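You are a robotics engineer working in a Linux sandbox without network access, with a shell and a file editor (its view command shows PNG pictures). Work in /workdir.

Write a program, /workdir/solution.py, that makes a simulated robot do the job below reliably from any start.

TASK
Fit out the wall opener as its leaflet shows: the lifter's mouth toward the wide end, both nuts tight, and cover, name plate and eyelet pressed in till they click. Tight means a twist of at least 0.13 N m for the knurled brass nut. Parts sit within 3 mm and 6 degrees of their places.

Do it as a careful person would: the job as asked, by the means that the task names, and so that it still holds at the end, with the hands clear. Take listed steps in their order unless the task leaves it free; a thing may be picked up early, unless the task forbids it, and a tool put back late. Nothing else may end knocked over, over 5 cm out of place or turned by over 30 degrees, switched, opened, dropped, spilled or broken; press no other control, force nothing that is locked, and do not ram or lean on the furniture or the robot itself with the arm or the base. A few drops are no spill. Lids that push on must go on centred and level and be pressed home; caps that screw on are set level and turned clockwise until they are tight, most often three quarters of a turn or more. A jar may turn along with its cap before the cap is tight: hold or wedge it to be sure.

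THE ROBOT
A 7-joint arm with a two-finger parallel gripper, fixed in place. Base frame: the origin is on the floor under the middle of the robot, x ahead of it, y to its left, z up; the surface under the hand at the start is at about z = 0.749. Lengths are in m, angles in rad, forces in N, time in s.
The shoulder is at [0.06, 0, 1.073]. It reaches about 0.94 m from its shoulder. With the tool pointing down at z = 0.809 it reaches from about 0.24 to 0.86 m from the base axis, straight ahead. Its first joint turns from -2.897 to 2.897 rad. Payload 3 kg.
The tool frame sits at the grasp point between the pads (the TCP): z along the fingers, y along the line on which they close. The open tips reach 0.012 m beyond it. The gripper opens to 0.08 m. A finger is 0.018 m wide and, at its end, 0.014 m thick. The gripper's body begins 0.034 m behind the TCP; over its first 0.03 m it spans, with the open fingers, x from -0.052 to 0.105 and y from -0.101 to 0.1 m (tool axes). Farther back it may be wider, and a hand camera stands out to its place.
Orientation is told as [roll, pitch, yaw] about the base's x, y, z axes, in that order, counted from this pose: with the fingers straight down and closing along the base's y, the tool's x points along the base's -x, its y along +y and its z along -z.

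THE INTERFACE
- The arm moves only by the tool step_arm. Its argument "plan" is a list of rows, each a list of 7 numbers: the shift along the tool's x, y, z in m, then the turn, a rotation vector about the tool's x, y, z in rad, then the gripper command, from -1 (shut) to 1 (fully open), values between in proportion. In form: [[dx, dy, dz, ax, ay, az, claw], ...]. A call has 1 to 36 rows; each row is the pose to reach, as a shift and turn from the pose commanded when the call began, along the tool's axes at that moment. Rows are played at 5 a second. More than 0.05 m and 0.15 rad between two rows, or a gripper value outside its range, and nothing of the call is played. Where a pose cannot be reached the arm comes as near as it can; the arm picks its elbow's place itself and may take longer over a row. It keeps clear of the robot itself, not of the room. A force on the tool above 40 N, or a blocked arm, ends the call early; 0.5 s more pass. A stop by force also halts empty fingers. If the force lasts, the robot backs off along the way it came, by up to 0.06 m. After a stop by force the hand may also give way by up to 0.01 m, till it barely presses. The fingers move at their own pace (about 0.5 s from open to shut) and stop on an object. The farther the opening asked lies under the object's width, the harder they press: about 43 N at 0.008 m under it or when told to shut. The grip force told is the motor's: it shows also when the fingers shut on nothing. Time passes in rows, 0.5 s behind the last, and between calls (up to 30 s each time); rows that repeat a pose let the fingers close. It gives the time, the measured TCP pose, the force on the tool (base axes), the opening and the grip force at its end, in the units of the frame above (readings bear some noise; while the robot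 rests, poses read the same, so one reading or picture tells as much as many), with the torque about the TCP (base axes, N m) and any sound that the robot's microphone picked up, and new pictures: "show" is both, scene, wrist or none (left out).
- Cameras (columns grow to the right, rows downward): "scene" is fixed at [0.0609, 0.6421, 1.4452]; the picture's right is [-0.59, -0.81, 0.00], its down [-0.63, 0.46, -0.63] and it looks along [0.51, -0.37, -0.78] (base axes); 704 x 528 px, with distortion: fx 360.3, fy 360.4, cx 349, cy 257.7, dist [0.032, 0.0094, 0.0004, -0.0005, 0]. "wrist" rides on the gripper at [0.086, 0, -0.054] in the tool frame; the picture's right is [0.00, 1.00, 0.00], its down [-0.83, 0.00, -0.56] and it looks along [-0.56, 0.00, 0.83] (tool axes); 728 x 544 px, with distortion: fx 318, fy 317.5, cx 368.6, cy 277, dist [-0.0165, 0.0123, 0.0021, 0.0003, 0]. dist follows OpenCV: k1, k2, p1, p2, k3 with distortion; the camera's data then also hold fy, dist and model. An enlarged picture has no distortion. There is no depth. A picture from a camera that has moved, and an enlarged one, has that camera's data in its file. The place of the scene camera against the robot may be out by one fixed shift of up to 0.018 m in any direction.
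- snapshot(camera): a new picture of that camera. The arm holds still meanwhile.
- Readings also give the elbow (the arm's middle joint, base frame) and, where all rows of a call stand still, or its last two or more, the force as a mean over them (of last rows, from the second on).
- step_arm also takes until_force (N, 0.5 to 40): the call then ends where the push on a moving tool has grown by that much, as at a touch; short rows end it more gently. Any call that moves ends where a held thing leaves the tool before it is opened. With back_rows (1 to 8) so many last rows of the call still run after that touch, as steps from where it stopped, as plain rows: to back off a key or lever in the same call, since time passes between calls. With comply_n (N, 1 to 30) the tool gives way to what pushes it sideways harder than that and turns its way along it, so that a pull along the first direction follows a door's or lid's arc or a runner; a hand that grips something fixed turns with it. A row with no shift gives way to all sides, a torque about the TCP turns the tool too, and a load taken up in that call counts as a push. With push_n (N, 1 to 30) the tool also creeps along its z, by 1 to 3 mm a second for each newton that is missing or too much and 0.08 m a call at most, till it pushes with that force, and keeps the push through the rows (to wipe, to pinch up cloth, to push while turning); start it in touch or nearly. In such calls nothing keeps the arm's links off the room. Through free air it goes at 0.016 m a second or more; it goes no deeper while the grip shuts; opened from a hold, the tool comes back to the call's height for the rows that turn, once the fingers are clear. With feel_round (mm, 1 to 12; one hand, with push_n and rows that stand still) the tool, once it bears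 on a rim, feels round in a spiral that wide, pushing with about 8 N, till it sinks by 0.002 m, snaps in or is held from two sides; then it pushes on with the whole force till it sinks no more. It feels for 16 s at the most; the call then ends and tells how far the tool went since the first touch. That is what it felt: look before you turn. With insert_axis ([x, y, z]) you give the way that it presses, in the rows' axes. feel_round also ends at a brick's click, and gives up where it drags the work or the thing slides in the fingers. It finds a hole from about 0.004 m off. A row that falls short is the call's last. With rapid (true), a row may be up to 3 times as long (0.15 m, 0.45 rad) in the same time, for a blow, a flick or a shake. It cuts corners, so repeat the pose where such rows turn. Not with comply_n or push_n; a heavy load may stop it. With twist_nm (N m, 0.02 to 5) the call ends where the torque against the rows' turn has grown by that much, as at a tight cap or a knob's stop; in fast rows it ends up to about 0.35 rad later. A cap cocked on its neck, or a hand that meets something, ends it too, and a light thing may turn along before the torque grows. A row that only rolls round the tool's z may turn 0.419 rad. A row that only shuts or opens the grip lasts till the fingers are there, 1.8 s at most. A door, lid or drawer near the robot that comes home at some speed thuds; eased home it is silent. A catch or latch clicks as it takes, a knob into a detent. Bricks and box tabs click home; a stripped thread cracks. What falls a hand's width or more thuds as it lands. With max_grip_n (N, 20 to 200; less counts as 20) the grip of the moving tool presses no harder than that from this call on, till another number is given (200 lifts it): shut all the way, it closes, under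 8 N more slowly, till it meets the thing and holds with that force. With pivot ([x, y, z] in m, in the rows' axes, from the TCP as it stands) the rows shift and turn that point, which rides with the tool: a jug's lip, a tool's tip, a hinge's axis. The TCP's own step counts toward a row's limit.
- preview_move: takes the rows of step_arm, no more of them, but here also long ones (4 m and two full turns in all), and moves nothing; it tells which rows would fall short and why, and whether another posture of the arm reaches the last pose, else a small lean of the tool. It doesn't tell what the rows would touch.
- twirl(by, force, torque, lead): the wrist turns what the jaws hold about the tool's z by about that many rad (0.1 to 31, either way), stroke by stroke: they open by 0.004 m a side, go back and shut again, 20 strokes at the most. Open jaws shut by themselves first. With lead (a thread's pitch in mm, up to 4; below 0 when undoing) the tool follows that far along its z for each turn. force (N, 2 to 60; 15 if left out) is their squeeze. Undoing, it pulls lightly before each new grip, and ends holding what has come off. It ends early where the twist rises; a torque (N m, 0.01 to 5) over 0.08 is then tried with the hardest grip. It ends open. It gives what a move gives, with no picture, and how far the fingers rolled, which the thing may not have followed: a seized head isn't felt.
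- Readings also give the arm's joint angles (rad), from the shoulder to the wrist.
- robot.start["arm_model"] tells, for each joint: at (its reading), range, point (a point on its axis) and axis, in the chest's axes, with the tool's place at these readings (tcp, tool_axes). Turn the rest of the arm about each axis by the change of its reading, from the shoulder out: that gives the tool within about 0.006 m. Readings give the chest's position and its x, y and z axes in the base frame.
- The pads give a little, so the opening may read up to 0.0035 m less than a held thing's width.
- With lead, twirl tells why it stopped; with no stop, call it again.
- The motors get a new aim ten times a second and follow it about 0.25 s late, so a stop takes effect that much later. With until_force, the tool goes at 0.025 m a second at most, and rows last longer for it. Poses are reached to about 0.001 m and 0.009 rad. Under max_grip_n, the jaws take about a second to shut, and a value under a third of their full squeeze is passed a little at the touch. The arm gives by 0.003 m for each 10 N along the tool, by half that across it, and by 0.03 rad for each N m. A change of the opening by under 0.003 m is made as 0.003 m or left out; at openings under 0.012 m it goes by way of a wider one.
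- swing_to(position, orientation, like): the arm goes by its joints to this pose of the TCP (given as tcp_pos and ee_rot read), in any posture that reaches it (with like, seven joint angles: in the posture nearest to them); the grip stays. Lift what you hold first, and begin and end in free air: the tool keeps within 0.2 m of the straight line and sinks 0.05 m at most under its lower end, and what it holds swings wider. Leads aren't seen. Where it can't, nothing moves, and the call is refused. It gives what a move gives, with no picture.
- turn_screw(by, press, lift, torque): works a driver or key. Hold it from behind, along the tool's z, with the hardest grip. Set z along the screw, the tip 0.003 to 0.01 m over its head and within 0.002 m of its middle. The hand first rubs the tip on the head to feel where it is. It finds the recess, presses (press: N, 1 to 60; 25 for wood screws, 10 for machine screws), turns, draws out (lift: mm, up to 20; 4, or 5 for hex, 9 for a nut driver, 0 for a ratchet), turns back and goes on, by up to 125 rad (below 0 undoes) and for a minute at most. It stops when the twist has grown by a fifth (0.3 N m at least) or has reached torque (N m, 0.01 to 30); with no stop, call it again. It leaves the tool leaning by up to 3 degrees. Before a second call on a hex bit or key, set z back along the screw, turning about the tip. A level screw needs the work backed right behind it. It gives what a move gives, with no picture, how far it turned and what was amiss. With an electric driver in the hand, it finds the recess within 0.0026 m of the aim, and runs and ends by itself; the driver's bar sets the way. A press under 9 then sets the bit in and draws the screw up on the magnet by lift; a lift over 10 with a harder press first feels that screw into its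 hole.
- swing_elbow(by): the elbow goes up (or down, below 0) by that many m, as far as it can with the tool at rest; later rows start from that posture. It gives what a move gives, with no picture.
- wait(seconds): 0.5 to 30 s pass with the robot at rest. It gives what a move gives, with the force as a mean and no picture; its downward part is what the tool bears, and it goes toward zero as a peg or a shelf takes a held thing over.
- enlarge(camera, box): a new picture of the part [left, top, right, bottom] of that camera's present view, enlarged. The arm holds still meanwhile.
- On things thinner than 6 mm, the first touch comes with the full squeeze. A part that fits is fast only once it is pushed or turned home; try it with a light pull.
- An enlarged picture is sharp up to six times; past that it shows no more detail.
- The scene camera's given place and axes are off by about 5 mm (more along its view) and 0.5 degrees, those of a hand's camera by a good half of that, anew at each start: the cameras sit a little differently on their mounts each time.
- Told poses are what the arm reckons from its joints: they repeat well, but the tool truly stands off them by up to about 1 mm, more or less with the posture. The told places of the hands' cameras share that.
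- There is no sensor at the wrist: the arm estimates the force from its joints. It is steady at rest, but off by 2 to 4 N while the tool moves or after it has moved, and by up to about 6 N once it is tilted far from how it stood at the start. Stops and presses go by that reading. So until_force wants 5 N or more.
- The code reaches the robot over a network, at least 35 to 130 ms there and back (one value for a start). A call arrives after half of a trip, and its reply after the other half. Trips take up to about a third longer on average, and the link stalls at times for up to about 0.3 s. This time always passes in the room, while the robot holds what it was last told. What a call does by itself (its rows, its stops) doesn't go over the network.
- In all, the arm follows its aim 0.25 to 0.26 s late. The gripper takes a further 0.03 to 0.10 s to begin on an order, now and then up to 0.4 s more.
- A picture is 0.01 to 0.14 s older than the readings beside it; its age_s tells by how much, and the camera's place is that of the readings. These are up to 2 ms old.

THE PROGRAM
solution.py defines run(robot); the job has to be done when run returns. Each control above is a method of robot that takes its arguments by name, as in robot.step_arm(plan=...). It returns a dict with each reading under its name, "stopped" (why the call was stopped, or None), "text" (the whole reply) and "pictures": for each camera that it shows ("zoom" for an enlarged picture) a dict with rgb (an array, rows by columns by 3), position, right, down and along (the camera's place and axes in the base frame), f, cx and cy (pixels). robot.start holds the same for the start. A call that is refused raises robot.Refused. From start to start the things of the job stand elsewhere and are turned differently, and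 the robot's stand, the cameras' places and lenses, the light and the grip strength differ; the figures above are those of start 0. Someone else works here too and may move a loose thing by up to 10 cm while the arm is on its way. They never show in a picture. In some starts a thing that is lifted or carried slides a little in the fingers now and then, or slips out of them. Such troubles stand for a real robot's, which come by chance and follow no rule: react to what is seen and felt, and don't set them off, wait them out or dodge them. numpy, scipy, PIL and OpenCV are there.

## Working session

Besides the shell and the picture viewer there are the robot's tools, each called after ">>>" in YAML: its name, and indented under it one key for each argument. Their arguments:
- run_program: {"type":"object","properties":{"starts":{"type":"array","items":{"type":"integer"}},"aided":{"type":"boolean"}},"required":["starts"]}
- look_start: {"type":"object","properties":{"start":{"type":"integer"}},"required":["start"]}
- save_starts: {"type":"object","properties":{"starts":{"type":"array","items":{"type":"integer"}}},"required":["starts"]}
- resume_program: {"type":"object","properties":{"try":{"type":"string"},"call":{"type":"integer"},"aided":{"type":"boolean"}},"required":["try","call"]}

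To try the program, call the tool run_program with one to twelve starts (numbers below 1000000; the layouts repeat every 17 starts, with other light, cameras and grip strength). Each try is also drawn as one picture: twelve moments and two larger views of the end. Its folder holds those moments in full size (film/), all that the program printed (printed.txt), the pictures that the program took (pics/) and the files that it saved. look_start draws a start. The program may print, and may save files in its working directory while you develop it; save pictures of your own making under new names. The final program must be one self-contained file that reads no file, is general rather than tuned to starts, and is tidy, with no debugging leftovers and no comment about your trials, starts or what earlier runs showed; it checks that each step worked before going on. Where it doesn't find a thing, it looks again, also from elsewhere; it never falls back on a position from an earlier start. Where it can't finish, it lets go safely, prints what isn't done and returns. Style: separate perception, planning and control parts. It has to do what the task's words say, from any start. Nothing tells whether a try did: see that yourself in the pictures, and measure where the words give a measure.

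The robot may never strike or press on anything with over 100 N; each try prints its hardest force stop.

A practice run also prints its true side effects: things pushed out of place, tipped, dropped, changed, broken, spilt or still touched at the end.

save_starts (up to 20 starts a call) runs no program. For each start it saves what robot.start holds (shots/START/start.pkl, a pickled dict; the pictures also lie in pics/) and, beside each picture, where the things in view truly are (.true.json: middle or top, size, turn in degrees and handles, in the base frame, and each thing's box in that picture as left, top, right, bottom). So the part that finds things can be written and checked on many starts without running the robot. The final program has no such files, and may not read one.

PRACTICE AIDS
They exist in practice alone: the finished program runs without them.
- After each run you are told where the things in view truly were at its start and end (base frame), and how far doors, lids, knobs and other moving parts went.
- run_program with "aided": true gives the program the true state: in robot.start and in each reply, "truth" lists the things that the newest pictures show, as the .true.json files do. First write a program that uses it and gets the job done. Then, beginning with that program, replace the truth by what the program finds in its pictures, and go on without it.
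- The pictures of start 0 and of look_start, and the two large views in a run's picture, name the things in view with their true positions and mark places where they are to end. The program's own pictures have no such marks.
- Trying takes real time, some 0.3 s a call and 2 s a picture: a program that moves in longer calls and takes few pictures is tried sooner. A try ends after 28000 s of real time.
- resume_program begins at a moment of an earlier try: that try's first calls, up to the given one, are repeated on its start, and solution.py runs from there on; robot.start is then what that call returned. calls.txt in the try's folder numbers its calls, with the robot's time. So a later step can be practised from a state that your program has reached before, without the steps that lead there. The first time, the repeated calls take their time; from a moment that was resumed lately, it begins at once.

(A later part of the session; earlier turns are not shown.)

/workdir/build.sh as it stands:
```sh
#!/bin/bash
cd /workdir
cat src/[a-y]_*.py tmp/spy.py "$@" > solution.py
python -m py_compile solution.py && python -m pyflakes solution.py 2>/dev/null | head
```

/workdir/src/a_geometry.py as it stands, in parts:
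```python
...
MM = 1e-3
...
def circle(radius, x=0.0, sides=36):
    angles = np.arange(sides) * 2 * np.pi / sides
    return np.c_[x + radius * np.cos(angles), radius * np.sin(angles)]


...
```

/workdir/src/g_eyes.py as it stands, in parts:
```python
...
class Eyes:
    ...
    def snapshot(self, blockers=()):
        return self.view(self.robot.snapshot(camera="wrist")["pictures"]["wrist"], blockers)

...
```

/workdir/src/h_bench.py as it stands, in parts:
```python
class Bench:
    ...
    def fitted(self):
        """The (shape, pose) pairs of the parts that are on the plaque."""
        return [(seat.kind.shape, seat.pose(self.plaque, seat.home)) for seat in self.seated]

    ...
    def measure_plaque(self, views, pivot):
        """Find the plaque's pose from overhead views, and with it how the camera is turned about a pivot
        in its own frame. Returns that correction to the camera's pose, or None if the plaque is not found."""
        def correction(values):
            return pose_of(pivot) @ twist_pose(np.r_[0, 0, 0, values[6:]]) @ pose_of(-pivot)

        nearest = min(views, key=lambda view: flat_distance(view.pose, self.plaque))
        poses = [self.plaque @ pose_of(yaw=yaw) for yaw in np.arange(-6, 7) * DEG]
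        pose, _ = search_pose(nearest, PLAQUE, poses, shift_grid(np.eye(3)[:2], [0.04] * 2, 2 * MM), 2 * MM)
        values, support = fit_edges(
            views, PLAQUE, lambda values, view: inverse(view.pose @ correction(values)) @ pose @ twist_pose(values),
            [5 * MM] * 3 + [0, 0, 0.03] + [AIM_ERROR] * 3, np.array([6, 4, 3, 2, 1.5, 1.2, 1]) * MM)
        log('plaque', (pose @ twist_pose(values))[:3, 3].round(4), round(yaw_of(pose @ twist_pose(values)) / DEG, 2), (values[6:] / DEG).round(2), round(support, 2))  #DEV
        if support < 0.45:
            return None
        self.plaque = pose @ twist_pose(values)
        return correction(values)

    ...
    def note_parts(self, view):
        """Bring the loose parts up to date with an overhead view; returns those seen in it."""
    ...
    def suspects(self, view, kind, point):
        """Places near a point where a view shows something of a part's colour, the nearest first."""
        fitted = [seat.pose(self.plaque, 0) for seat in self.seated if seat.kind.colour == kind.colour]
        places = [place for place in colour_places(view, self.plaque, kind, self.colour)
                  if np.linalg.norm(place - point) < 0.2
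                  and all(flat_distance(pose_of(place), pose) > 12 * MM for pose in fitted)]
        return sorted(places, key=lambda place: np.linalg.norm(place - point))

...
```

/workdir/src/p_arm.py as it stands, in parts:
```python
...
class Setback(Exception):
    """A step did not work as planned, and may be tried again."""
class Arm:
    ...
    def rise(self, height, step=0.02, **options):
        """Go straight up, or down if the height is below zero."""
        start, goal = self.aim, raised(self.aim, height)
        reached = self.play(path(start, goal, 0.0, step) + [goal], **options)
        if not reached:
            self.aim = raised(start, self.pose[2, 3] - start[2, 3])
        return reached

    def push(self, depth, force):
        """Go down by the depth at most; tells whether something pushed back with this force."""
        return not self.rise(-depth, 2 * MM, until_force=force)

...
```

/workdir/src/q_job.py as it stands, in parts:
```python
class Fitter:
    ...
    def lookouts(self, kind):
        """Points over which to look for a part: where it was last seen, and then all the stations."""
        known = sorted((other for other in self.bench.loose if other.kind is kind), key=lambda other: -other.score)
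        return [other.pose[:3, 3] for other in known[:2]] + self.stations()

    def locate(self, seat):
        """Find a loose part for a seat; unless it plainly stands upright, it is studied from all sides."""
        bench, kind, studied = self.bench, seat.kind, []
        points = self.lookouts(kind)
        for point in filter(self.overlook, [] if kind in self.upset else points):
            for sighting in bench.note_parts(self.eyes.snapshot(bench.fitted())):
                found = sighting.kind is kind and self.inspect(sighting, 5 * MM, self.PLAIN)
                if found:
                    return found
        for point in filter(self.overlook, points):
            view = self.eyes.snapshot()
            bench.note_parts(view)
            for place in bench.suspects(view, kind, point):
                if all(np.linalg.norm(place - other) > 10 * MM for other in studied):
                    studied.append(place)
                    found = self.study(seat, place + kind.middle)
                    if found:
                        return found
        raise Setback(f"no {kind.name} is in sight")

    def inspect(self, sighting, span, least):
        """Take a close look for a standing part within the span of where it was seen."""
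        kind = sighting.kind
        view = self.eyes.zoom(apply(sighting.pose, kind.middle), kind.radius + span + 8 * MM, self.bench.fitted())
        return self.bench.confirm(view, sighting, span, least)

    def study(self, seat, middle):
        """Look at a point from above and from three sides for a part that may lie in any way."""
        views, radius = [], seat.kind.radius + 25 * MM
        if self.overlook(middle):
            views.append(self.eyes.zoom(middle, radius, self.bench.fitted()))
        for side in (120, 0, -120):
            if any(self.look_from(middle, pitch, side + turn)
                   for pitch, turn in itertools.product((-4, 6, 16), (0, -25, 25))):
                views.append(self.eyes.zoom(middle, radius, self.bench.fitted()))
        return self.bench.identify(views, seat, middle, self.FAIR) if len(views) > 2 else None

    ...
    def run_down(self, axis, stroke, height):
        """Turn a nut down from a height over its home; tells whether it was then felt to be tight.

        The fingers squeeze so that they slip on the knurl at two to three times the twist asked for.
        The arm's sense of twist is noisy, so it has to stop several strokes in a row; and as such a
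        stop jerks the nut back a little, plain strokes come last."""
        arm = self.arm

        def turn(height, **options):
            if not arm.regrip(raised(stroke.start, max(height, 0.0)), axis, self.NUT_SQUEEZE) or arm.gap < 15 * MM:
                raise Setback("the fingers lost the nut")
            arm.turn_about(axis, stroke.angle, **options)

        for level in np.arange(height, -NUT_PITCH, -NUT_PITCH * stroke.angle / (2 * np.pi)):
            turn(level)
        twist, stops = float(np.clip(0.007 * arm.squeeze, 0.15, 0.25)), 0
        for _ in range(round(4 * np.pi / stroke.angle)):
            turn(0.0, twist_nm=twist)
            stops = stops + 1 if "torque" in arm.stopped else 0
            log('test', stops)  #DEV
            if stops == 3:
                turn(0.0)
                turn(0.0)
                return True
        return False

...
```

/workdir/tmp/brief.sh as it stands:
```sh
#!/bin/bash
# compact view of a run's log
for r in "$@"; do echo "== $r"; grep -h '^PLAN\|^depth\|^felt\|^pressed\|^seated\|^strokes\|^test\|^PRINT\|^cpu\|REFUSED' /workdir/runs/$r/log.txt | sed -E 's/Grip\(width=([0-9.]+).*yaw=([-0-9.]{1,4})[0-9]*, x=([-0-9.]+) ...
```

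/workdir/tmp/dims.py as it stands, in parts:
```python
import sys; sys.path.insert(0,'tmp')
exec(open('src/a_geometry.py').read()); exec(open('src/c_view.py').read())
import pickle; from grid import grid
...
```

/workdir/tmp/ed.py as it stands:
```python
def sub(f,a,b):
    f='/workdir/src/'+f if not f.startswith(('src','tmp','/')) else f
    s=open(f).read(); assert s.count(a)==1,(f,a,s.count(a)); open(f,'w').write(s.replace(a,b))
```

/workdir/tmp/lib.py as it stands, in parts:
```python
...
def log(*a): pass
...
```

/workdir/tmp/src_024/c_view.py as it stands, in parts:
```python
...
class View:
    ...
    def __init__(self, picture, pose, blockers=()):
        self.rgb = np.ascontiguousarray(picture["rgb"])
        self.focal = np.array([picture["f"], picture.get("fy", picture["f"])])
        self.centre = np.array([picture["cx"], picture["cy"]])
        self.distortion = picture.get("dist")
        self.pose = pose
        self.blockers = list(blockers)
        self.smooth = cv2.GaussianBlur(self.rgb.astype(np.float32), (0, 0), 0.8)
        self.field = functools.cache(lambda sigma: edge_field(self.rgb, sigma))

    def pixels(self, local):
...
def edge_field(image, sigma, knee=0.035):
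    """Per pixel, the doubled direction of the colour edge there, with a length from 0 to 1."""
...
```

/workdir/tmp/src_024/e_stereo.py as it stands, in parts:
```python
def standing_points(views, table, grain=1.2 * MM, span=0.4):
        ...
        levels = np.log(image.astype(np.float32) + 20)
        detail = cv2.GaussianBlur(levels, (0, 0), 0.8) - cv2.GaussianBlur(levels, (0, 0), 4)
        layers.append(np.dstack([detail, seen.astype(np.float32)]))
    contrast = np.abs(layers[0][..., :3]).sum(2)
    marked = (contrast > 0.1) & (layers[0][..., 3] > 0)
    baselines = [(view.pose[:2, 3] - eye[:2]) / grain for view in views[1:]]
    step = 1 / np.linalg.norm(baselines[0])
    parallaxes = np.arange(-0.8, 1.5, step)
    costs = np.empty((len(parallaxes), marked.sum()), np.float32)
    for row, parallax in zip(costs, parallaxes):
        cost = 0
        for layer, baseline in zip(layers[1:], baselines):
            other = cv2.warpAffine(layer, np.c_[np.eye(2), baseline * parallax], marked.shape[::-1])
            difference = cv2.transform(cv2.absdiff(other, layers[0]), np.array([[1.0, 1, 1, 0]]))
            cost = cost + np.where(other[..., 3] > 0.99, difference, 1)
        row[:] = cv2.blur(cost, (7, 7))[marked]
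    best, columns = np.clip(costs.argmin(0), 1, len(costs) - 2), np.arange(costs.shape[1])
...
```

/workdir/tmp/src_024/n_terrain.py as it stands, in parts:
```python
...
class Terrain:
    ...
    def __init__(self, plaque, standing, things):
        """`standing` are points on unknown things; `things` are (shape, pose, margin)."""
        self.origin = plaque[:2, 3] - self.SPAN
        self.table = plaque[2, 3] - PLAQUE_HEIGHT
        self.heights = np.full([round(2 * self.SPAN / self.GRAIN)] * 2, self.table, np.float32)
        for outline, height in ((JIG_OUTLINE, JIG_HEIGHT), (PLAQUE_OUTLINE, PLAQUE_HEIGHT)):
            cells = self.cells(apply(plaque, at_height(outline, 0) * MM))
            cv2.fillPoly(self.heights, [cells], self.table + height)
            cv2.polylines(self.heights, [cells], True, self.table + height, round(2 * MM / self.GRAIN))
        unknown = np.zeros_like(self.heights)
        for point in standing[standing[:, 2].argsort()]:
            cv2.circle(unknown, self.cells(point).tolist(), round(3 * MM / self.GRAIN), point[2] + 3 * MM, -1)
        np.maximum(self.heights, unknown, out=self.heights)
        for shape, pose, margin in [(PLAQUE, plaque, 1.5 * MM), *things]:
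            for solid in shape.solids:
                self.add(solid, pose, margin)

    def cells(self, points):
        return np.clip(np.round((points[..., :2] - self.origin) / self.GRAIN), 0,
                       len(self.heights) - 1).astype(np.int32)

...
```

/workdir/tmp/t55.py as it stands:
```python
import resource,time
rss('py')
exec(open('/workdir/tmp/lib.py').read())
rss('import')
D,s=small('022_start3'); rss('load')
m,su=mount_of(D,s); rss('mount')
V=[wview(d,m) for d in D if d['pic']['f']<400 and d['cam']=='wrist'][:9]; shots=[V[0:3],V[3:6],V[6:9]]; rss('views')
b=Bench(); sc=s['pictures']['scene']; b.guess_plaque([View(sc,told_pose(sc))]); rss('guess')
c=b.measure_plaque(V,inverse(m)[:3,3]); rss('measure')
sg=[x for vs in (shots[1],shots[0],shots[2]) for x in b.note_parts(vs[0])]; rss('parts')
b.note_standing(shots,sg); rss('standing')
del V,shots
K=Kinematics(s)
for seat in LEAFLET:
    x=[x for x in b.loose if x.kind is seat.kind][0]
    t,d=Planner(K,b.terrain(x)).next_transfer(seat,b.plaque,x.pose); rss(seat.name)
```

```bash
cd /workdir && grep -n 'twist_nm\|PRINT Setback: the second' runs/025_start67/log.txt | sed -E "s/\{'twist_nm': ([0-9.]{4,5})[0-9]*\}/\1/; s/\[[^]]*\] \[([^]]*)\]/\1/; s/stopped in //" | cut -c1-150 | tail -32; grep -h 'torque' runs/025_start62/log.txt | tail -2 | cut -c1-400
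```

```text
530:   #355 step_ 8 0.208 803.4  0.  -0.5 89.2 F [ 0.7 -0.5  0.1] Tz -0.12 0.0196 29.9 [ 0.8  0.9 -0.   1.4  0.1  0.8 -0.8] row 6: the torque grew by 
533:   #357 step_ 8 0.208 808.6  0.   0.1 92.3 F [ 2.1 -2.2  0.9] Tz -0.05 0.0194 29.9 [ 0.8  0.9 -0.   1.4  0.   0.8 -0.8] row 6: the torque grew by 
536:   #359 step_ 8 0.208 812.5 0.000e+00 1.000e-01 1.158e+02 F [-0.6 -2.7  2.2] Tz -0.25 0.02 30.4 [ 0.7  0.9  0.1  1.4 -0.1  0.8 -1.2] row 2: the to
699:   #480 step_ 9 0.212 1144.0  0.   0.  58.1 F [ 0.6 -0.3  0.8] Tz 0.23 0.0196 29.8 [ 0.9  1.1 -0.2  1.   0.2  1.  -0.2]  {'stops so far': '1, the 
702:   #482 step_ 9 0.212 1150.2  0.000e+00 -1.000e-01  1.006e+02 F [ 2.3  0.5 -0.9] Tz 0.06 0.0194 30.2 [ 0.9  1.1 -0.1  1.   0.1  1.  -0.9] row 5: t
705:   #484 step_ 9 0.212 1155.2  0.1 -0.1 99.2 F [ 1.7 -1.9  0.7] Tz -0.02 0.0194 30.3 [ 0.9  1.1 -0.   1.   0.   1.  -0.9] row 6: the torque grew by
708:   #486 step_ 9 0.212 1161.6  0.  -0.2 58.3 F [ 2.  -2.1  0. ] Tz 0.03 0.0196 29.8 [ 0.9  1.1 -0.1  1.   0.1  1.  -0.2]  {'stops so far': '1, the 
711:   #488 step_ 9 0.212 1166.8   0.    0.2 125.4 F [ 1.2  1.1 -0.1] Tz -0.11 0.02 29.6 [ 0.8  1.1  0.   1.  -0.   1.  -1.3] row 2: the torque grew b
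714:   #490 step_ 9 0.212 1172.6  0.  -0.1 58.2 F [ 1.4 -1.1 -0.1] Tz 0.02 0.0196 30.0 [ 0.9  1.1 -0.1  1.   0.1  1.  -0.2]  {'stops so far': '1, the 
717:   #492 step_ 9 0.212 1178.8  0.  -0.2 97.5 F [-0.2 -1.4  0. ] Tz -0.06 0.0194 30.2 [ 0.9  1.1 -0.   1.   0.   1.  -0.9] row 6: the torque grew by
720:   #494 step_ 9 0.212 1184.4  0.   0.1 57.9 F [ 0.5 -2.  -0.9] Tz 0.1 0.0196 30.4 [ 0.9  1.1 -0.1  1.   0.1  1.  -0.2]  {'stops so far': '1, the h
723:   #496 step_ 9 0.212 1191.7  0.1 -0.2 60.6 F [ 2.2 -1.5  1.8] Tz -0.15 0.0194 30.0 [ 0.9  1.1 -0.1  1.   0.1  1.  -0.3] row 9: the torque grew by
726:   #498 step_ 9 0.212 1199.1  0.  -0.1 58.2 F [ 2.9 -1.2  0.5] Tz 0.0 0.0196 30.0 [ 0.9  1.1 -0.1  1.   0.1  1.  -0.2]  {'stops so far': '1, the h
730:PRINT Setback: the second nut did not come tight.
762:   #528 step_ 9 0.212 1269.1  0.   0.  58.3 F [ 1.6 -3.4  1. ] Tz -0.08 0.0194 29.5 [ 0.9  1.1 -0.1  1.   0.1  1.  -0.2]  {'stops so far': '1, the
765:   #530 step_ 9 0.212 1275.7  0.2 -0.1 57.9 F [-0.2 -1.5  0.3] Tz -0.07 0.0194 29.7 [ 0.9  1.1 -0.2  1.   0.2  1.  -0.2]  {'stops so far': '1, the
768:   #532 step_ 9 0.212 1282.7  0.1  0.  58.1 F [ 3.9  0.  -0.7] Tz 0.15 0.0194 29.7 [ 0.9  1.1 -0.2  1.   0.2  1.  -0.2]  {'stops so far': '1, the 
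771:   #534 step_ 9 0.212 1288.0  1.000e-01 -1.000e-01  1.189e+02 F [ 0.9 -1.4 -0.1] Tz 0.06 0.02 29.9 [ 0.8  1.1  0.   1.  -0.   1.  -1.2] row 3: the
774:   #536 step_ 9 0.212 1293.1  0.  -0.2 93.1 F [ 0.4 -1.2  0.7] Tz -0.1 0.0194 29.8 [ 0.9  1.1 -0.   1.   0.   1.  -0.8] row 6: the torque grew by 
777:   #538 step_ 9 0.212 1298.9  0.1  0.1 57.8 F [ 1.6 -1.5  0.5] Tz -0.01 0.0194 30.2 [ 0.9  1.1 -0.1  1.   0.1  1.  -0.2]  {'stops so far': '1, the
780:   #540 step_ 9 0.212 1304.4 0.000e+00 1.000e-01 1.132e+02 F [ 1.5 -0.7 -0.4] Tz -0.22 0.0202 30.1 [ 0.8  1.1  0.   1.  -0.   1.  -1.1] row 4: the
783:   #542 step_ 9 0.212 1310.0  0.  -0.1 58.1 F [ 2.  -0.4 -0.1] Tz -0.05 0.0194 30.3 [ 0.9  1.1 -0.1  1.   0.1  1.  -0.2]  {'stops so far': '1, the
786:   #544 step_ 9 0.212 1314.9 -1.00e-01  2.00e-01  1.27e+02 F [ 1.  -0.5 -1.1] Tz 0.12 0.0196 30.0 [ 0.8  1.1  0.1  1.  -0.1  1.  -1.3] row 2: the 
789:   #546 step_ 9 0.212 1319.7  0.  -0.2 57.7 F [ 0.6  0.1 -0.3] Tz 0.02 0.0194 30.2 [ 0.9  1.1 -0.1  1.   0.1  1.  -0.2]  {'stops so far': '1, the 
793:PRINT Setback: the second nut did not come tight.
848:   #595 step_ 9 0.207 1421.7  0.   0.2 58.  F [-0.3 -0.8 -0.7] Tz 0.13 0.0194 30.1 [ 0.9  1.1 -0.2  1.   0.2  1.  -0.2]  {'stops so far': '1, the 
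851:   #597 step_ 9 0.207 1426.8 1.000e-01 3.000e-01 1.266e+02 F [ 2.4  0.1 -0.8] Tz 0.22 0.0194 30.3 [ 0.8  1.1  0.1  1.  -0.1  1.  -1.3] row 2: the 
854:   #599 step_ 9 0.207 1430.2   0.    0.2 119.2 F [-1.3 -1.3  1.4] Tz -0.25 0.02 30.0 [ 0.8  1.1  0.   1.  -0.   1.  -1.2] row 3: the torque grew b
857:   #601 step_ 9 0.207 1435.6  0.  0. 93. F [ 1.2 -2.1  1.5] Tz -0.03 0.0194 29.7 [ 0.9  1.1 -0.   1.   0.   1.  -0.8] row 6: the torque grew by th
   #358 step_ 9 {'twist_nm': 0.22260000000000002} 875.9 [0.6287, 0.5322, 0.7944] [-3.000e-01 -1.000e-01  1.089e+02] F [-0.3  1.4 -0.8] Tz 0.07 0.0196 29.4 [ 0.7  1.1  0.1  1.  -0.1  1.  -1.1] stopped in row 4: the torque grew by the amount asked; the commanded pose is now the measu 
   #360 step_ 9 {'twist_nm': 0.22260000000000002} 880.5 [0.6289, 0.532, 0.7943] [-1.000e-01 -1.000e-01  1.054e+02] F [-0.6  0.9  0.7] Tz 0.31 0.0196 30.1 [ 0.7  1.1  0.1  1.  -0.1  1.  -1. ] stopped in row 5: the torque grew by the amount asked; the commanded pose is now the measu 
```

```bash
cd /workdir && python - <<'EOF'
exec(open('tmp/ed.py').read())
s=open('src/q_job.py').read()
a=s.index('    def locate(self, seat):'); b=s.index('    def inspect(')
s=s[:a]+'''    def locate(self, seat):
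        """Find a loose part for a seat; one that may have been upset is first studied from all sides."""
        searches, points = [self.find_standing, self.find_lying], self.lookouts(seat.kind)
        for search in searches[::-1] if seat.kind in self.upset else searches:
            found = search(seat, points)
            if found:
                return found
        raise Setback(f"no {seat.kind.name} is in sight")

    def find_standing(self, seat, points):
        """Look over the points for a part that plainly stands upright."""
        for _ in filter(self.overlook, points):
            for sighting in self.bench.note_parts(self.eyes.snapshot(self.bench.fitted())):
                found = sighting.kind is seat.kind and self.inspect(sighting, 5 * MM, self.PLAIN)
                if found:
                    return found
        return None

    def find_lying(self, seat, points):
        """Look over the points for a part that may lie in any way."""
        studied = []
        for point in filter(self.overlook, points):
            view = self.eyes.snapshot()
            self.bench.note_parts(view)
            for place in self.bench.suspects(view, seat.kind, point):
                if all(np.linalg.norm(place - other) > 10 * MM for other in studied):
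                    studied.append(place)
                    found = self.study(seat, place + seat.kind.middle)
                    if found:
                        return found
        return None

'''+s[b:]
open('src/q_job.py','w').write(s)
sub('q_job.py','itertools.product((-4, 6, 16), (0, -25, 25))','itertools.product((-4, 6, 16), (0, -25, 25, -50, 50, -70, 70))')
sub('q_job.py','''0.15, 0.25)), 0
''','''0.15, 0.25)), []
''')
sub('q_job.py','''            stops = stops + 1 if "torque" in arm.stopped else 0
            log('test', stops)  #DEV
            if stops == 3:''','''            stops.append("torque" in arm.stopped)
            log('test', int(stops[-1]))  #DEV
            if sum(stops[-3:]) == 3 or sum(stops) == 5:''')
sub('q_job.py','has to stop several strokes in a row; and as such a','has to stop several strokes; and as such a')
sub('p_arm.py','self.rise(-depth, 2 * MM, until_force=force)','self.rise(-depth, (2 if force < 20 else 1) * MM, until_force=force)')
sub('c_view.py','''        self.field = functools.cache(lambda sigma: edge_field(self.rgb, sigma))
''','''        self.field = functools.lru_cache(2)(functools.partial(edge_field, self.rgb))
''')
sub('n_terrain.py','''        unknown = np.zeros_like(self.heights)
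        for point in standing[standing[:, 2].argsort()]:
            cv2.circle(unknown, self.cells(point).tolist(), round(3 * MM / self.GRAIN), point[2] + 3 * MM, -1)
        np.maximum(self.heights, unknown, out=self.heights)
''','''        for point in standing[standing[:, 2].argsort()]:
            cv2.circle(self.heights, self.cells(point).tolist(), round(3 * MM / self.GRAIN), point[2] + 3 * MM, -1)
''')
sub('h_bench.py','[0.04] * 2, 2 * MM), 2 * MM)','[0.07] * 2, 2 * MM), 2 * MM)')
sub('e_stereo.py','costs = np.empty((len(parallaxes), marked.sum()), np.float32)','costs = np.empty((marked.sum(), len(parallaxes)), np.float32).T')
EOF
python tmp/t55.py | head -9
```

```text
py peak 10 now 10 cpu 0.0
import peak 94 now 94 cpu 0.9
load peak 129 now 129 cpu 1.1
mount peak 176 now 133 cpu 1.2
views peak 196 now 197 cpu 1.5
guess peak 211 now 187 cpu 3.8
measure peak 211 now 210 cpu 4.3
parts peak 216 now 216 cpu 9.6
standing peak 295 now 224 cpu 16.4Traceback (most recent call last):
  File "/workdir/tmp/t55.py", line 17, in <module>
    t,d=Planner(K,b.terrain(x)).next_transfer(seat,b.plaque,x.pose); rss(seat.name)
                                                                     ~~~^^^^^^^^^^^
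  File "/workdir/tmp/t55.py", line 2, in rss
                ~~~~~^^^^^^^^^^^^^^^^^^^^^^^^^^^^^^^^^^^^^^^^^^^^^^^^^^^^^^^^^^^^^^^^^^^^^^^^^^^^^^^^^^^^^^^^^^^^^^^^^^^^^^^^^^^^^^^^^^^^^^^^^^^^^^^^^^^^^^^^^^^^^^^^^^^^
BrokenPipeError: [Errno 32] Broken pipe
Exception ignored on flushing sys.stdout:
BrokenPipeError: [Errno 32] Broken pipe
```

```bash
cd /workdir && ./build.sh
```

```text
(no output)
```

>>> run_program:
  starts: [58,55,51,53,54,57,63,64]
  aided: true

```text
start 58: the program ran to its end; ended at 979 s after 389 calls; force stops 0; side effects: none; picture: runs/026_start58/film.png
truly, at the start (base frame, m): pot magnet middle [0.369, 0.729, 0.745], turned 66.0 degrees; hooded iron lifter middle [0.362, 0.643, 0.752], turned -163.0 degrees; walnut magnet cover middle [0.429, 0.405, 0.748], turned -172.0 degrees; green name plate middle [0.356, 0.546, 0.747], turned -93.0 degrees; brass hanging eyelet middle [0.461, 0.582, 0.748], turned -86.0 degrees; knurled brass nut middle [0.382, 0.476, 0.748], turned -164.0 degrees; knurled brass nut middle [0.353, 0.386, 0.748], turned 119.0 degrees; caddy end panel middle [0.435, 0.305, 0.808], turned 0.0 degrees; caddy cross divider middle [0.413, 0.26, 0.779], turned 0.0 degrees
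truly, at the end (base frame, m): hooded iron lifter middle [0.58, 0.596, 0.781], turned -91.0 degrees; walnut magnet cover middle [0.579, 0.508, 0.772], turned -180.0 degrees; green name plate middle [0.579, 0.452, 0.771], turned -91.0 degrees; brass hanging eyelet middle [0.58, 0.677, 0.769], turned -26.0 degrees; knurled brass nut middle [0.58, 0.56, 0.783], turned 164.0 degrees; knurled brass nut middle [0.58, 0.632, 0.783], turned -48.0 degrees; opener plaque middle [0.58, 0.56, 0.766], turned -90.0 degrees; caddy end panel middle [0.435, 0.305, 0.808], turned 0.0 degrees; caddy cross divider middle [0.615, 0.305, 0.779], turned 0.0 degrees; leaflet middle [0.841, 0.56, 0.873], turned -91.0 degrees; caddy end panel middle [0.593, 0.26, 0.808], turned 0.0 degrees; caddy cross divider middle [0.413, 0.26, 0.779], turned 0.0 degrees; pine slat middle [0.5, 0.216, 0.758], turned -90.0 degrees
truly, parts that move: brown carton right bottom flap turns from 90 (shut) to 0 (open) degrees: -0 at the start, -0 to -0 on the way, -0 at the end; brown carton right wall turns from 90 (shut) to 0 (open) degrees: 2 at the start, 2 to 2 on the way, 2 at the end; brown carton back bottom flap turns from 90 (shut) to 0 (open) degrees: 0 at the start, 0 to 0 on the way, 0 at the end
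The wall opener is fitted out.

start 55: the program ran to its end; ended at 1048 s after 435 calls; force stops 0; side effects: none; picture: runs/026_start55/film.png
truly, at the start (base frame, m): pot magnet middle [0.553, 0.342, 0.745], turned 153.0 degrees; hooded iron lifter middle [0.366, 0.555, 0.752], turned -90.0 degrees; walnut magnet cover middle [0.546, 0.42, 0.748], turned -163.0 degrees; green name plate middle [0.44, 0.4, 0.747], turned -135.0 degrees; brass hanging eyelet middle [0.441, 0.67, 0.748], turned -147.0 degrees; knurled brass nut middle [0.46, 0.483, 0.748], turned 150.0 degrees; knurled brass nut middle [0.629, 0.349, 0.748], turned 80.0 degrees; caddy end panel middle [0.693, 0.276, 0.808], turned 45.0 degrees; caddy cross divider middle [0.709, 0.228, 0.779], turned 45.0 degrees; opener plaque middle [0.615, 0.559, 0.766], turned -45.0 degrees
truly, at the end (base frame, m): hooded iron lifter middle [0.59, 0.584, 0.781], turned -46.0 degrees; walnut magnet cover middle [0.652, 0.521, 0.772], turned 176.0 degrees; green name plate middle [0.691, 0.481, 0.771], turned -45.0 degrees; brass hanging eyelet middle [0.533, 0.641, 0.769], turned 151.0 degrees; knurled brass nut middle [0.615, 0.558, 0.783], turned 175.0 degrees; knurled brass nut middle [0.564, 0.609, 0.783], turned -115.0 degrees; opener plaque middle [0.615, 0.558, 0.766], turned -45.0 degrees; caddy end panel middle [0.693, 0.276, 0.808], turned 45.0 degrees; leaflet middle [0.805, 0.749, 0.873], turned -45.0 degrees; caddy cross divider middle [0.82, 0.403, 0.779], turned 45.0 degrees; caddy end panel middle [0.837, 0.356, 0.808], turned 45.0 degrees; caddy cross divider middle [0.709, 0.228, 0.779], turned 45.0 degrees
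truly, parts that move: brown carton right wall turns from 90 (shut) to 0 (open) degrees: 2 at the start, 2 to 2 on the way, 2 at the end; brown carton right bottom flap turns from 90 (shut) to 0 (open) degrees: -0 at the start, -0 to -0 on the way, -0 at the end; brown carton right top flap turns from 90 (shut) to 0 (open) degrees: -0 at the start, -0 to -0 on the way, -0 at the end; brown carton back top flap turns from 90 (shut) to 0 (open) degrees: 0 at the start, 0 to 0 on the way, 0 at the end; brown carton back wall turns from 90 (shut) to 0 (open) degrees: 178 at the start, 178 to 178 on the way, 178 at the end; brown carton back bottom flap turns from 90 (shut) to 0 (open) degrees: 0 at the start, 0 to 0 on the way, 0 at the end
Setback: the nut slipped out of the fingers.
The wall opener is fitted out.

start 51: the program ran to its end; ended at 920 s after 379 calls; force stops 1, the hardest at 40 N; side effects: none; picture: runs/026_start51/film.png
truly, at the start (base frame, m): pot magnet middle [0.297, 0.403, 0.745], turned 110.0 degrees; hooded iron lifter middle [0.341, 0.674, 0.752], turned -149.0 degrees; walnut magnet cover middle [0.304, 0.31, 0.748], turned -168.0 degrees; green name plate middle [0.412, 0.479, 0.747], turned -25.0 degrees; brass hanging eyelet middle [0.355, 0.506, 0.748], turned 86.0 degrees; knurled brass nut middle [0.372, 0.36, 0.748], turned -114.0 degrees; knurled brass nut middle [0.356, 0.45, 0.748], turned 123.0 degrees; caddy end panel middle [0.385, 0.205, 0.808], turned 0.0 degrees
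truly, at the end (base frame, m): hooded iron lifter middle [0.529, 0.497, 0.781], turned -91.0 degrees; walnut magnet cover middle [0.529, 0.408, 0.772], turned 180.0 degrees; green name plate middle [0.529, 0.352, 0.771], turned -90.0 degrees; brass hanging eyelet middle [0.529, 0.577, 0.769], turned 86.0 degrees; knurled brass nut middle [0.529, 0.46, 0.783], turned -129.0 degrees; knurled brass nut middle [0.529, 0.532, 0.783], turned 111.0 degrees; opener plaque middle [0.529, 0.46, 0.766], turned -90.0 degrees; caddy end panel middle [0.385, 0.205, 0.808], turned 0.0 degrees; caddy cross divider middle [0.565, 0.205, 0.779], turned 0.0 degrees; leaflet middle [0.792, 0.459, 0.873], turned -88.0 degrees; caddy end panel middle [0.543, 0.16, 0.808], turned 0.0 degrees; caddy cross divider middle [0.363, 0.16, 0.779], turned 0.0 degrees; pine slat middle [0.45, 0.116, 0.758], turned -90.0 degrees
truly, parts that move: brown carton right bottom flap turns from 90 (shut) to 0 (open) degrees: -0 at the start, -0 to -0 on the way, -0 at the end; brown carton right wall turns from 90 (shut) to 0 (open) degrees: 2 at the start, 2 to 2 on the way, 2 at the end; brown carton back bottom flap turns from 90 (shut) to 0 (open) degrees: 0 at the start, 0 to 0 on the way, 0 at the end
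Setback: the lifter is no longer where it was.
The wall opener is fitted out.

start 53: the program ran to its end; ended at 935 s after 397 calls; force stops 0; side effects: none; picture: runs/026_start53/film.png
truly, at the start (base frame, m): pot magnet middle [0.367, 0.324, 0.745], turned 72.0 degrees; hooded iron lifter middle [0.355, 0.597, 0.752], turned 91.0 degrees; walnut magnet cover middle [0.301, 0.311, 0.748], turned -80.0 degrees; green name plate middle [0.306, 0.434, 0.747], turned 157.0 degrees; brass hanging eyelet middle [0.313, 0.503, 0.748], turned 115.0 degrees; knurled brass nut middle [0.367, 0.463, 0.748], turned -105.0 degrees; knurled brass nut middle [0.41, 0.513, 0.748], turned -4.0 degrees; caddy end panel middle [0.543, 0.16, 0.808], turned 0.0 degrees; caddy end panel middle [0.385, 0.205, 0.808], turned 0.0 degrees; pine slat middle [0.45, 0.04, 0.758], turned -90.0 degrees; pine slat middle [0.45, 0.078, 0.758], turned -90.0 degrees; caddy cross divider middle [0.363, 0.16, 0.779], turned 0.0 degrees; walnut slat middle [0.45, 0.003, 0.758], turned -90.0 degrees; pine slat middle [0.45, 0.115, 0.758], turned -90.0 degrees; walnut slat middle [0.45, -0.035, 0.758], turned -90.0 degrees; pine slat middle [0.45, -0.072, 0.758], turned -90.0 degrees
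truly, at the end (base frame, m): hooded iron lifter middle [0.529, 0.497, 0.781], turned -90.0 degrees; walnut magnet cover middle [0.529, 0.409, 0.772], turned -92.0 degrees; green name plate middle [0.529, 0.353, 0.771], turned -90.0 degrees; brass hanging eyelet middle [0.53, 0.578, 0.769], turned 102.0 degrees; knurled brass nut middle [0.53, 0.461, 0.783], turned -125.0 degrees; knurled brass nut middle [0.53, 0.533, 0.783], turned -55.0 degrees; opener plaque middle [0.53, 0.461, 0.766], turned -90.0 degrees; caddy end panel middle [0.385, 0.205, 0.808], turned 0.0 degrees; caddy cross divider middle [0.565, 0.205, 0.779], turned 0.0 degrees; leaflet middle [0.791, 0.468, 0.873], turned -90.0 degrees; caddy end panel middle [0.543, 0.16, 0.808], turned 0.0 degrees; caddy cross divider middle [0.363, 0.16, 0.779], turned 0.0 degrees; pine slat middle [0.45, 0.115, 0.758], turned -90.0 degrees
truly, parts that move: brown carton right bottom flap turns from 90 (shut) to 0 (open) degrees: -0 at the start, -0 to -0 on the way, -0 at the end; brown carton right wall turns from 90 (shut) to 0 (open) degrees: 2 at the start, 2 to 2 on the way, 2 at the end
Setback: the name plate slipped out of the fingers.
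The wall opener is fitted out.

start 54: the program ran to its end; ended at 848 s after 411 calls; force stops 2, the hardest at 55 N; side effects: none; picture: runs/026_start54/film.png
truly, at the start (base frame, m): pot magnet middle [0.507, 0.27, 0.745], turned -89.0 degrees; hooded iron lifter middle [0.458, 0.665, 0.752], turned -120.0 degrees; walnut magnet cover middle [0.49, 0.458, 0.748], turned 90.0 degrees; green name plate middle [0.456, 0.351, 0.747], turned -168.0 degrees; brass hanging eyelet middle [0.475, 0.578, 0.748], turned 48.0 degrees; knurled brass nut middle [0.426, 0.573, 0.748], turned -95.0 degrees; knurled brass nut middle [0.395, 0.322, 0.748], turned -36.0 degrees; walnut slat middle [0.55, -0.034, 0.758], turned -90.0 degrees; pine slat middle [0.55, -0.072, 0.758], turned -90.0 degrees; walnut slat middle [0.55, 0.003, 0.758], turned -90.0 degrees; pine slat middle [0.55, 0.041, 0.758], turned -90.0 degrees; pine slat middle [0.55, 0.078, 0.758], turned -90.0 degrees; caddy cross divider middle [0.463, 0.16, 0.779], turned 0.0 degrees; pine slat middle [0.55, 0.116, 0.758], turned -90.0 degrees; caddy end panel middle [0.485, 0.205, 0.808], turned 0.0 degrees; caddy end panel middle [0.643, 0.16, 0.808], turned 0.0 degrees
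truly, at the end (base frame, m): hooded iron lifter middle [0.478, 0.526, 0.784], turned -72.0 degrees; walnut magnet cover middle [0.508, 0.443, 0.778], turned 97.0 degrees; green name plate middle [0.526, 0.39, 0.778], turned -71.0 degrees; brass hanging eyelet middle [0.455, 0.603, 0.77], turned 12.0 degrees; knurled brass nut middle [0.494, 0.601, 0.749], turned -10.0 degrees; knurled brass nut middle [0.489, 0.492, 0.787], turned 5.0 degrees; opener plaque middle [0.493, 0.492, 0.77], turned -71.0 degrees; caddy end panel middle [0.485, 0.205, 0.808], turned 0.0 degrees; caddy cross divider middle [0.665, 0.205, 0.779], turned 0.0 degrees; caddy end panel middle [0.643, 0.16, 0.808], turned 0.0 degrees; leaflet middle [0.923, 0.468, 0.873], turned -89.0 degrees; caddy cross divider middle [0.463, 0.16, 0.779], turned 0.0 degrees; pine slat middle [0.55, 0.116, 0.758], turned -90.0 degrees
truly, parts that move: brown carton right bottom flap turns from 90 (shut) to 0 (open) degrees: -0 at the start, -0 to -0 on the way, -0 at the end; brown carton right wall turns from 90 (shut) to 0 (open) degrees: 2 at the start, 2 to 2 on the way, 2 at the end; brown carton back bottom flap turns from 90 (shut) to 0 (open) degrees: 0 at the start, 0 to 0 on the way, 0 at the end
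Setback: the nut slipped out of the fingers.
Setback: the arm was stopped while it carried the nut.
Setback: the plaque is not in sight.
Setback: the plaque is not where it was.
Setback: the plaque is not where it was.
Setback: the plaque is not in sight.
Setback: the plaque is not where it was.
Setback: the plaque is not where it was.
Setback: the plaque is not in sight.
Not done: second nut.

start 57: the program ran to its end; ended at 1122 s after 492 calls; force stops 0; side effects: none; picture: runs/026_start57/film.png
truly, at the start (base frame, m): pot magnet middle [0.498, 0.265, 0.745], turned -5.0 degrees; hooded iron lifter middle [0.424, 0.512, 0.752], turned -14.0 degrees; walnut magnet cover middle [0.481, 0.43, 0.748], turned 22.0 degrees; green name plate middle [0.395, 0.356, 0.747], turned -64.0 degrees; brass hanging eyelet middle [0.431, 0.611, 0.748], turned -132.0 degrees; knurled brass nut middle [0.501, 0.362, 0.748], turned 164.0 degrees; knurled brass nut middle [0.416, 0.299, 0.748], turned 92.0 degrees; caddy end panel middle [0.485, 0.205, 0.808], turned 0.0 degrees; caddy cross divider middle [0.463, 0.16, 0.779], turned 0.0 degrees; pine slat middle [0.55, 0.115, 0.758], turned -90.0 degrees; pine slat middle [0.55, 0.078, 0.758], turned -90.0 degrees; caddy end panel middle [0.643, 0.16, 0.808], turned 0.0 degrees; pine slat middle [0.55, 0.04, 0.758], turned -90.0 degrees; walnut slat middle [0.55, 0.003, 0.758], turned -90.0 degrees; walnut slat middle [0.55, -0.035, 0.758], turned -90.0 degrees; caddy cross divider middle [0.665, 0.205, 0.779], turned 0.0 degrees
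truly, at the end (base frame, m): hooded iron lifter middle [0.63, 0.497, 0.781], turned -90.0 degrees; walnut magnet cover middle [0.629, 0.409, 0.772], turned 9.0 degrees; green name plate middle [0.629, 0.353, 0.771], turned -91.0 degrees; brass hanging eyelet middle [0.631, 0.578, 0.769], turned 174.0 degrees; knurled brass nut middle [0.63, 0.461, 0.783], turned 162.0 degrees; knurled brass nut middle [0.63, 0.533, 0.783], turned -113.0 degrees; opener plaque middle [0.63, 0.461, 0.766], turned -90.0 degrees; caddy end panel middle [0.485, 0.205, 0.808], turned 0.0 degrees; caddy cross divider middle [0.665, 0.205, 0.779], turned 0.0 degrees; caddy end panel middle [0.643, 0.16, 0.808], turned 0.0 degrees; leaflet middle [0.899, 0.46, 0.873], turned -90.0 degrees; caddy cross divider middle [0.463, 0.16, 0.779], turned 0.0 degrees; pine slat middle [0.55, 0.115, 0.758], turned -90.0 degrees
truly, parts that move: brown carton right wall turns from 90 (shut) to 0 (open) degrees: 2 at the start, 2 to 2 on the way, 2 at the end; brown carton right top flap turns from 90 (shut) to 0 (open) degrees: -0 at the start, -0 to -0 on the way, -0 at the end
Setback: the fingers did not close on the magnet.
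Setback: the magnet slipped out of the fingers.
Setback: the magnet slipped out of the fingers.
The wall opener is fitted out.

start 63: the program ran to its end; ended at 1075 s after 446 calls; force stops 0; side effects: none; picture: runs/026_start63/film.png
truly, at the start (base frame, m): pot magnet middle [0.531, 0.406, 0.745], turned 61.0 degrees; hooded iron lifter middle [0.326, 0.463, 0.752], turned 89.0 degrees; walnut magnet cover middle [0.55, 0.48, 0.748], turned -23.0 degrees; green name plate middle [0.248, 0.454, 0.747], turned 69.0 degrees; brass hanging eyelet middle [0.24, 0.565, 0.748], turned 107.0 degrees; knurled brass nut middle [0.478, 0.506, 0.748], turned 69.0 degrees; knurled brass nut middle [0.472, 0.46, 0.748], turned -39.0 degrees
truly, at the end (base frame, m): hooded iron lifter middle [0.404, 0.63, 0.781], turned -1.0 degrees; walnut magnet cover middle [0.492, 0.629, 0.772], turned -8.0 degrees; green name plate middle [0.548, 0.629, 0.771], turned 0.0 degrees; brass hanging eyelet middle [0.323, 0.629, 0.769], turned 102.0 degrees; knurled brass nut middle [0.44, 0.629, 0.783], turned -32.0 degrees; knurled brass nut middle [0.368, 0.629, 0.783], turned -132.0 degrees; opener plaque middle [0.44, 0.629, 0.766], turned 0.0 degrees; leaflet middle [0.44, 0.899, 0.873], turned 0.0 degrees; caddy end panel middle [0.695, 0.485, 0.808], turned 90.0 degrees; caddy cross divider middle [0.695, 0.665, 0.779], turned 90.0 degrees; caddy end panel middle [0.74, 0.643, 0.808], turned 90.0 degrees; shipping label middle [0.06, 0.655, 0.815], turned 0.0 degrees; caddy cross divider middle [0.74, 0.463, 0.779], turned 90.0 degrees
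truly, parts that move: brown carton right wall turns from 90 (shut) to 0 (open) degrees: 2 at the start, 2 to 2 on the way, 2 at the end; brown carton right top flap turns from 90 (shut) to 0 (open) degrees: -0 at the start, -0 to -0 on the way, -0 at the end; brown carton right bottom flap turns from 90 (shut) to 0 (open) degrees: -0 at the start, -0 to -0 on the way, -0 at the end; brown carton back wall turns from 90 (shut) to 0 (open) degrees: 178 at the start, 178 to 178 on the way, 178 at the end; brown carton back bottom flap turns from 90 (shut) to 0 (open) degrees: 0 at the start, 0 to 0 on the way, 0 at the end; brown carton back top flap turns from 90 (shut) to 0 (open) degrees: 0 at the start, 0 to 0 on the way, 0 at the end
Setback: the cover is no longer where it was.
The wall opener is fitted out.

start 64: the program ran to its end; ended at 979 s after 416 calls; force stops 1, the hardest at 40 N; side effects: none; picture: runs/026_start64/film.png
truly, at the start (base frame, m): pot magnet middle [0.412, 0.443, 0.745], turned 53.0 degrees; hooded iron lifter middle [0.513, 0.713, 0.752], turned -2.0 degrees; walnut magnet cover middle [0.365, 0.359, 0.748], turned -34.0 degrees; green name plate middle [0.389, 0.517, 0.747], turned 32.0 degrees; brass hanging eyelet middle [0.457, 0.586, 0.748], turned 90.0 degrees; knurled brass nut middle [0.374, 0.581, 0.748], turned 118.0 degrees; knurled brass nut middle [0.328, 0.519, 0.748], turned -2.0 degrees; walnut slat middle [0.5, 0.053, 0.758], turned -90.0 degrees; walnut slat middle [0.5, 0.016, 0.758], turned -90.0 degrees; pine slat middle [0.5, 0.091, 0.758], turned -90.0 degrees; pine slat middle [0.5, -0.022, 0.758], turned -90.0 degrees; caddy cross divider middle [0.413, 0.21, 0.779],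 turned 0.0 degrees; pine slat middle [0.5, 0.128, 0.758], turned -90.0 degrees; caddy end panel middle [0.435, 0.255, 0.808], turned 0.0 degrees; pine slat middle [0.5, 0.166, 0.758], turned -90.0 degrees; caddy end panel middle [0.593, 0.21, 0.808], turned 0.0 degrees
truly, at the end (base frame, m): hooded iron lifter middle [0.58, 0.546, 0.781], turned -91.0 degrees; walnut magnet cover middle [0.579, 0.457, 0.772], turned -39.0 degrees; green name plate middle [0.579, 0.401, 0.771], turned -90.0 degrees; brass hanging eyelet middle [0.58, 0.626, 0.769], turned 159.0 degrees; knurled brass nut middle [0.58, 0.509, 0.783], turned 94.0 degrees; knurled brass nut middle [0.58, 0.581, 0.783], turned -19.0 degrees; opener plaque middle [0.58, 0.509, 0.766], turned -90.0 degrees; caddy end panel middle [0.435, 0.255, 0.808], turned 0.0 degrees; caddy cross divider middle [0.615, 0.255, 0.779], turned 0.0 degrees; caddy end panel middle [0.593, 0.21, 0.808], turned 0.0 degrees; leaflet middle [0.851, 0.509, 0.873], turned -90.0 degrees; caddy cross divider middle [0.413, 0.21, 0.779], turned 0.0 degrees; pine slat middle [0.5, 0.166, 0.758], turned -90.0 degrees
truly, parts that move: brown carton right wall turns from 90 (shut) to 0 (open) degrees: 2 at the start, 2 to 2 on the way, 2 at the end; brown carton right top flap turns from 90 (shut) to 0 (open) degrees: -0 at the start, -0 to -0 on the way, -0 at the end; brown carton right bottom flap turns from 90 (shut) to 0 (open) degrees: -0 at the start, -0 to -0 on the way, -0 at the end
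Setback: the arm was stopped while it carried the lifter.
The wall opener is fitted out.
```

```bash
cd /workdir && wc -l src/*.py && cat build.sh && tmp/brief.sh 026_start54 | sed 's/test //g' | tail -n 120
```

```text
   188 src/a_geometry.py
   141 src/b_models.py
   180 src/c_view.py
    24 src/d_scan.py
    48 src/e_stereo.py
   214 src/f_parts.py
    51 src/g_eyes.py
   154 src/h_bench.py
   111 src/m_kinematics.py
    69 src/n_terrain.py
   287 src/o_planner.py
   114 src/p_arm.py
   454 src/q_job.py
  2035 total
#!/bin/bash
cd /workdir
cat src/[a-y]_*.py tmp/spy.py "$@" > solution.py
python -m py_compile solution.py && python -m pyflakes solution.py 2>/dev/null | head
== 026_start54

PLAN magnet True w0.025 yaw0.0 x0.0 y0.0 p0.011 3.2 lean -8;depth -6.0 0;felt False -6.0 0;seated [-0.2 0.3 0.4 -1.5 -8.2 0. ] 0.72 0.77 1.0;
PLAN cover True w0.039799999999999995 yaw0.0 x0.0 y0.0 p0.011 0.0 lean 0;depth -5.4 1;seated [0. 0. 0. 0.6 -6.9 0. ] 0.94 0.96 1.0;
PLAN name plate True w0.06 yaw3.14 x0.003 y0.0 p0.011 1.1 lean 0;depth -4.3 0;pressed 18 785.0 0;pressed 32 784.0 1;seated [-0.2 0. 0.2 -0.7 1.7 0.6] 0.82 0.76 1.0;
PLAN eyelet True w0.024 yaw0.0 x0.0 y0.0 p0.011 1.4 lean -15;depth -1.4 0;felt True -6.6 0;pressed 18 785.8 0;pressed 32 783.0 1;seated [0.1 -0. 0.5 0.9 2.4 -0. ] 0.83 0.95 1.0;
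PLAN lifter True w0.04 yaw3.14 x0.002 y0.0 p0.011 0.8 lean -8;depth 0.9 0;seated [-0.8 0.5 0.4 0.5 1.6 -0.5] 0.64 0.72 0.85;
PLAN first nut True w0.0206 yaw0.0 x0.0 y0.0 p0.011 0.2 lean 0;depth 12.7 0;felt True 11.8 0;seated [0. -0. 6.1 5.4 -3.3 -0. ] 0.76 0.7 1.0;seated [0.5 0. 6.8 -11.3 8.5 -0. ] 0.76 0.96 1.0;1;1;0;1;1;0;1;seated [-0. 0. 0.3 1. -12.6 0. ] 0.72 0.67 1.0;
PLAN second nut True w0.0206 yaw0.0 x0.0 y0.0 p0.011 0.6 lean 0;PRINT Setback: the nut slipped out of the fingers.;seated [0. -0.2 2.1 4.7 -4.8 0. ] 0.01 0.11 0.51;
PLAN right second nut w0.0206 yaw0.0 x0.0 y0.0 p0.011 13.5 lean 0 0 tilt 2 1;PRINT Setback: the arm was stopped while it carried the nut.;PRINT Setback: the plaque is not in sight.;PRINT Setback: the plaque is not where it was.;PRINT Setback: the plaque is not where it was.;PRINT Setback: the plaque is not in sight.;PRINT Setback: the plaque is not where it was.;PRINT Setback: the plaque is not where it was.;PRINT Setback: the plaque is not in sight.;PRINT Not done: second nut.;cpu 86 MB 287;
```

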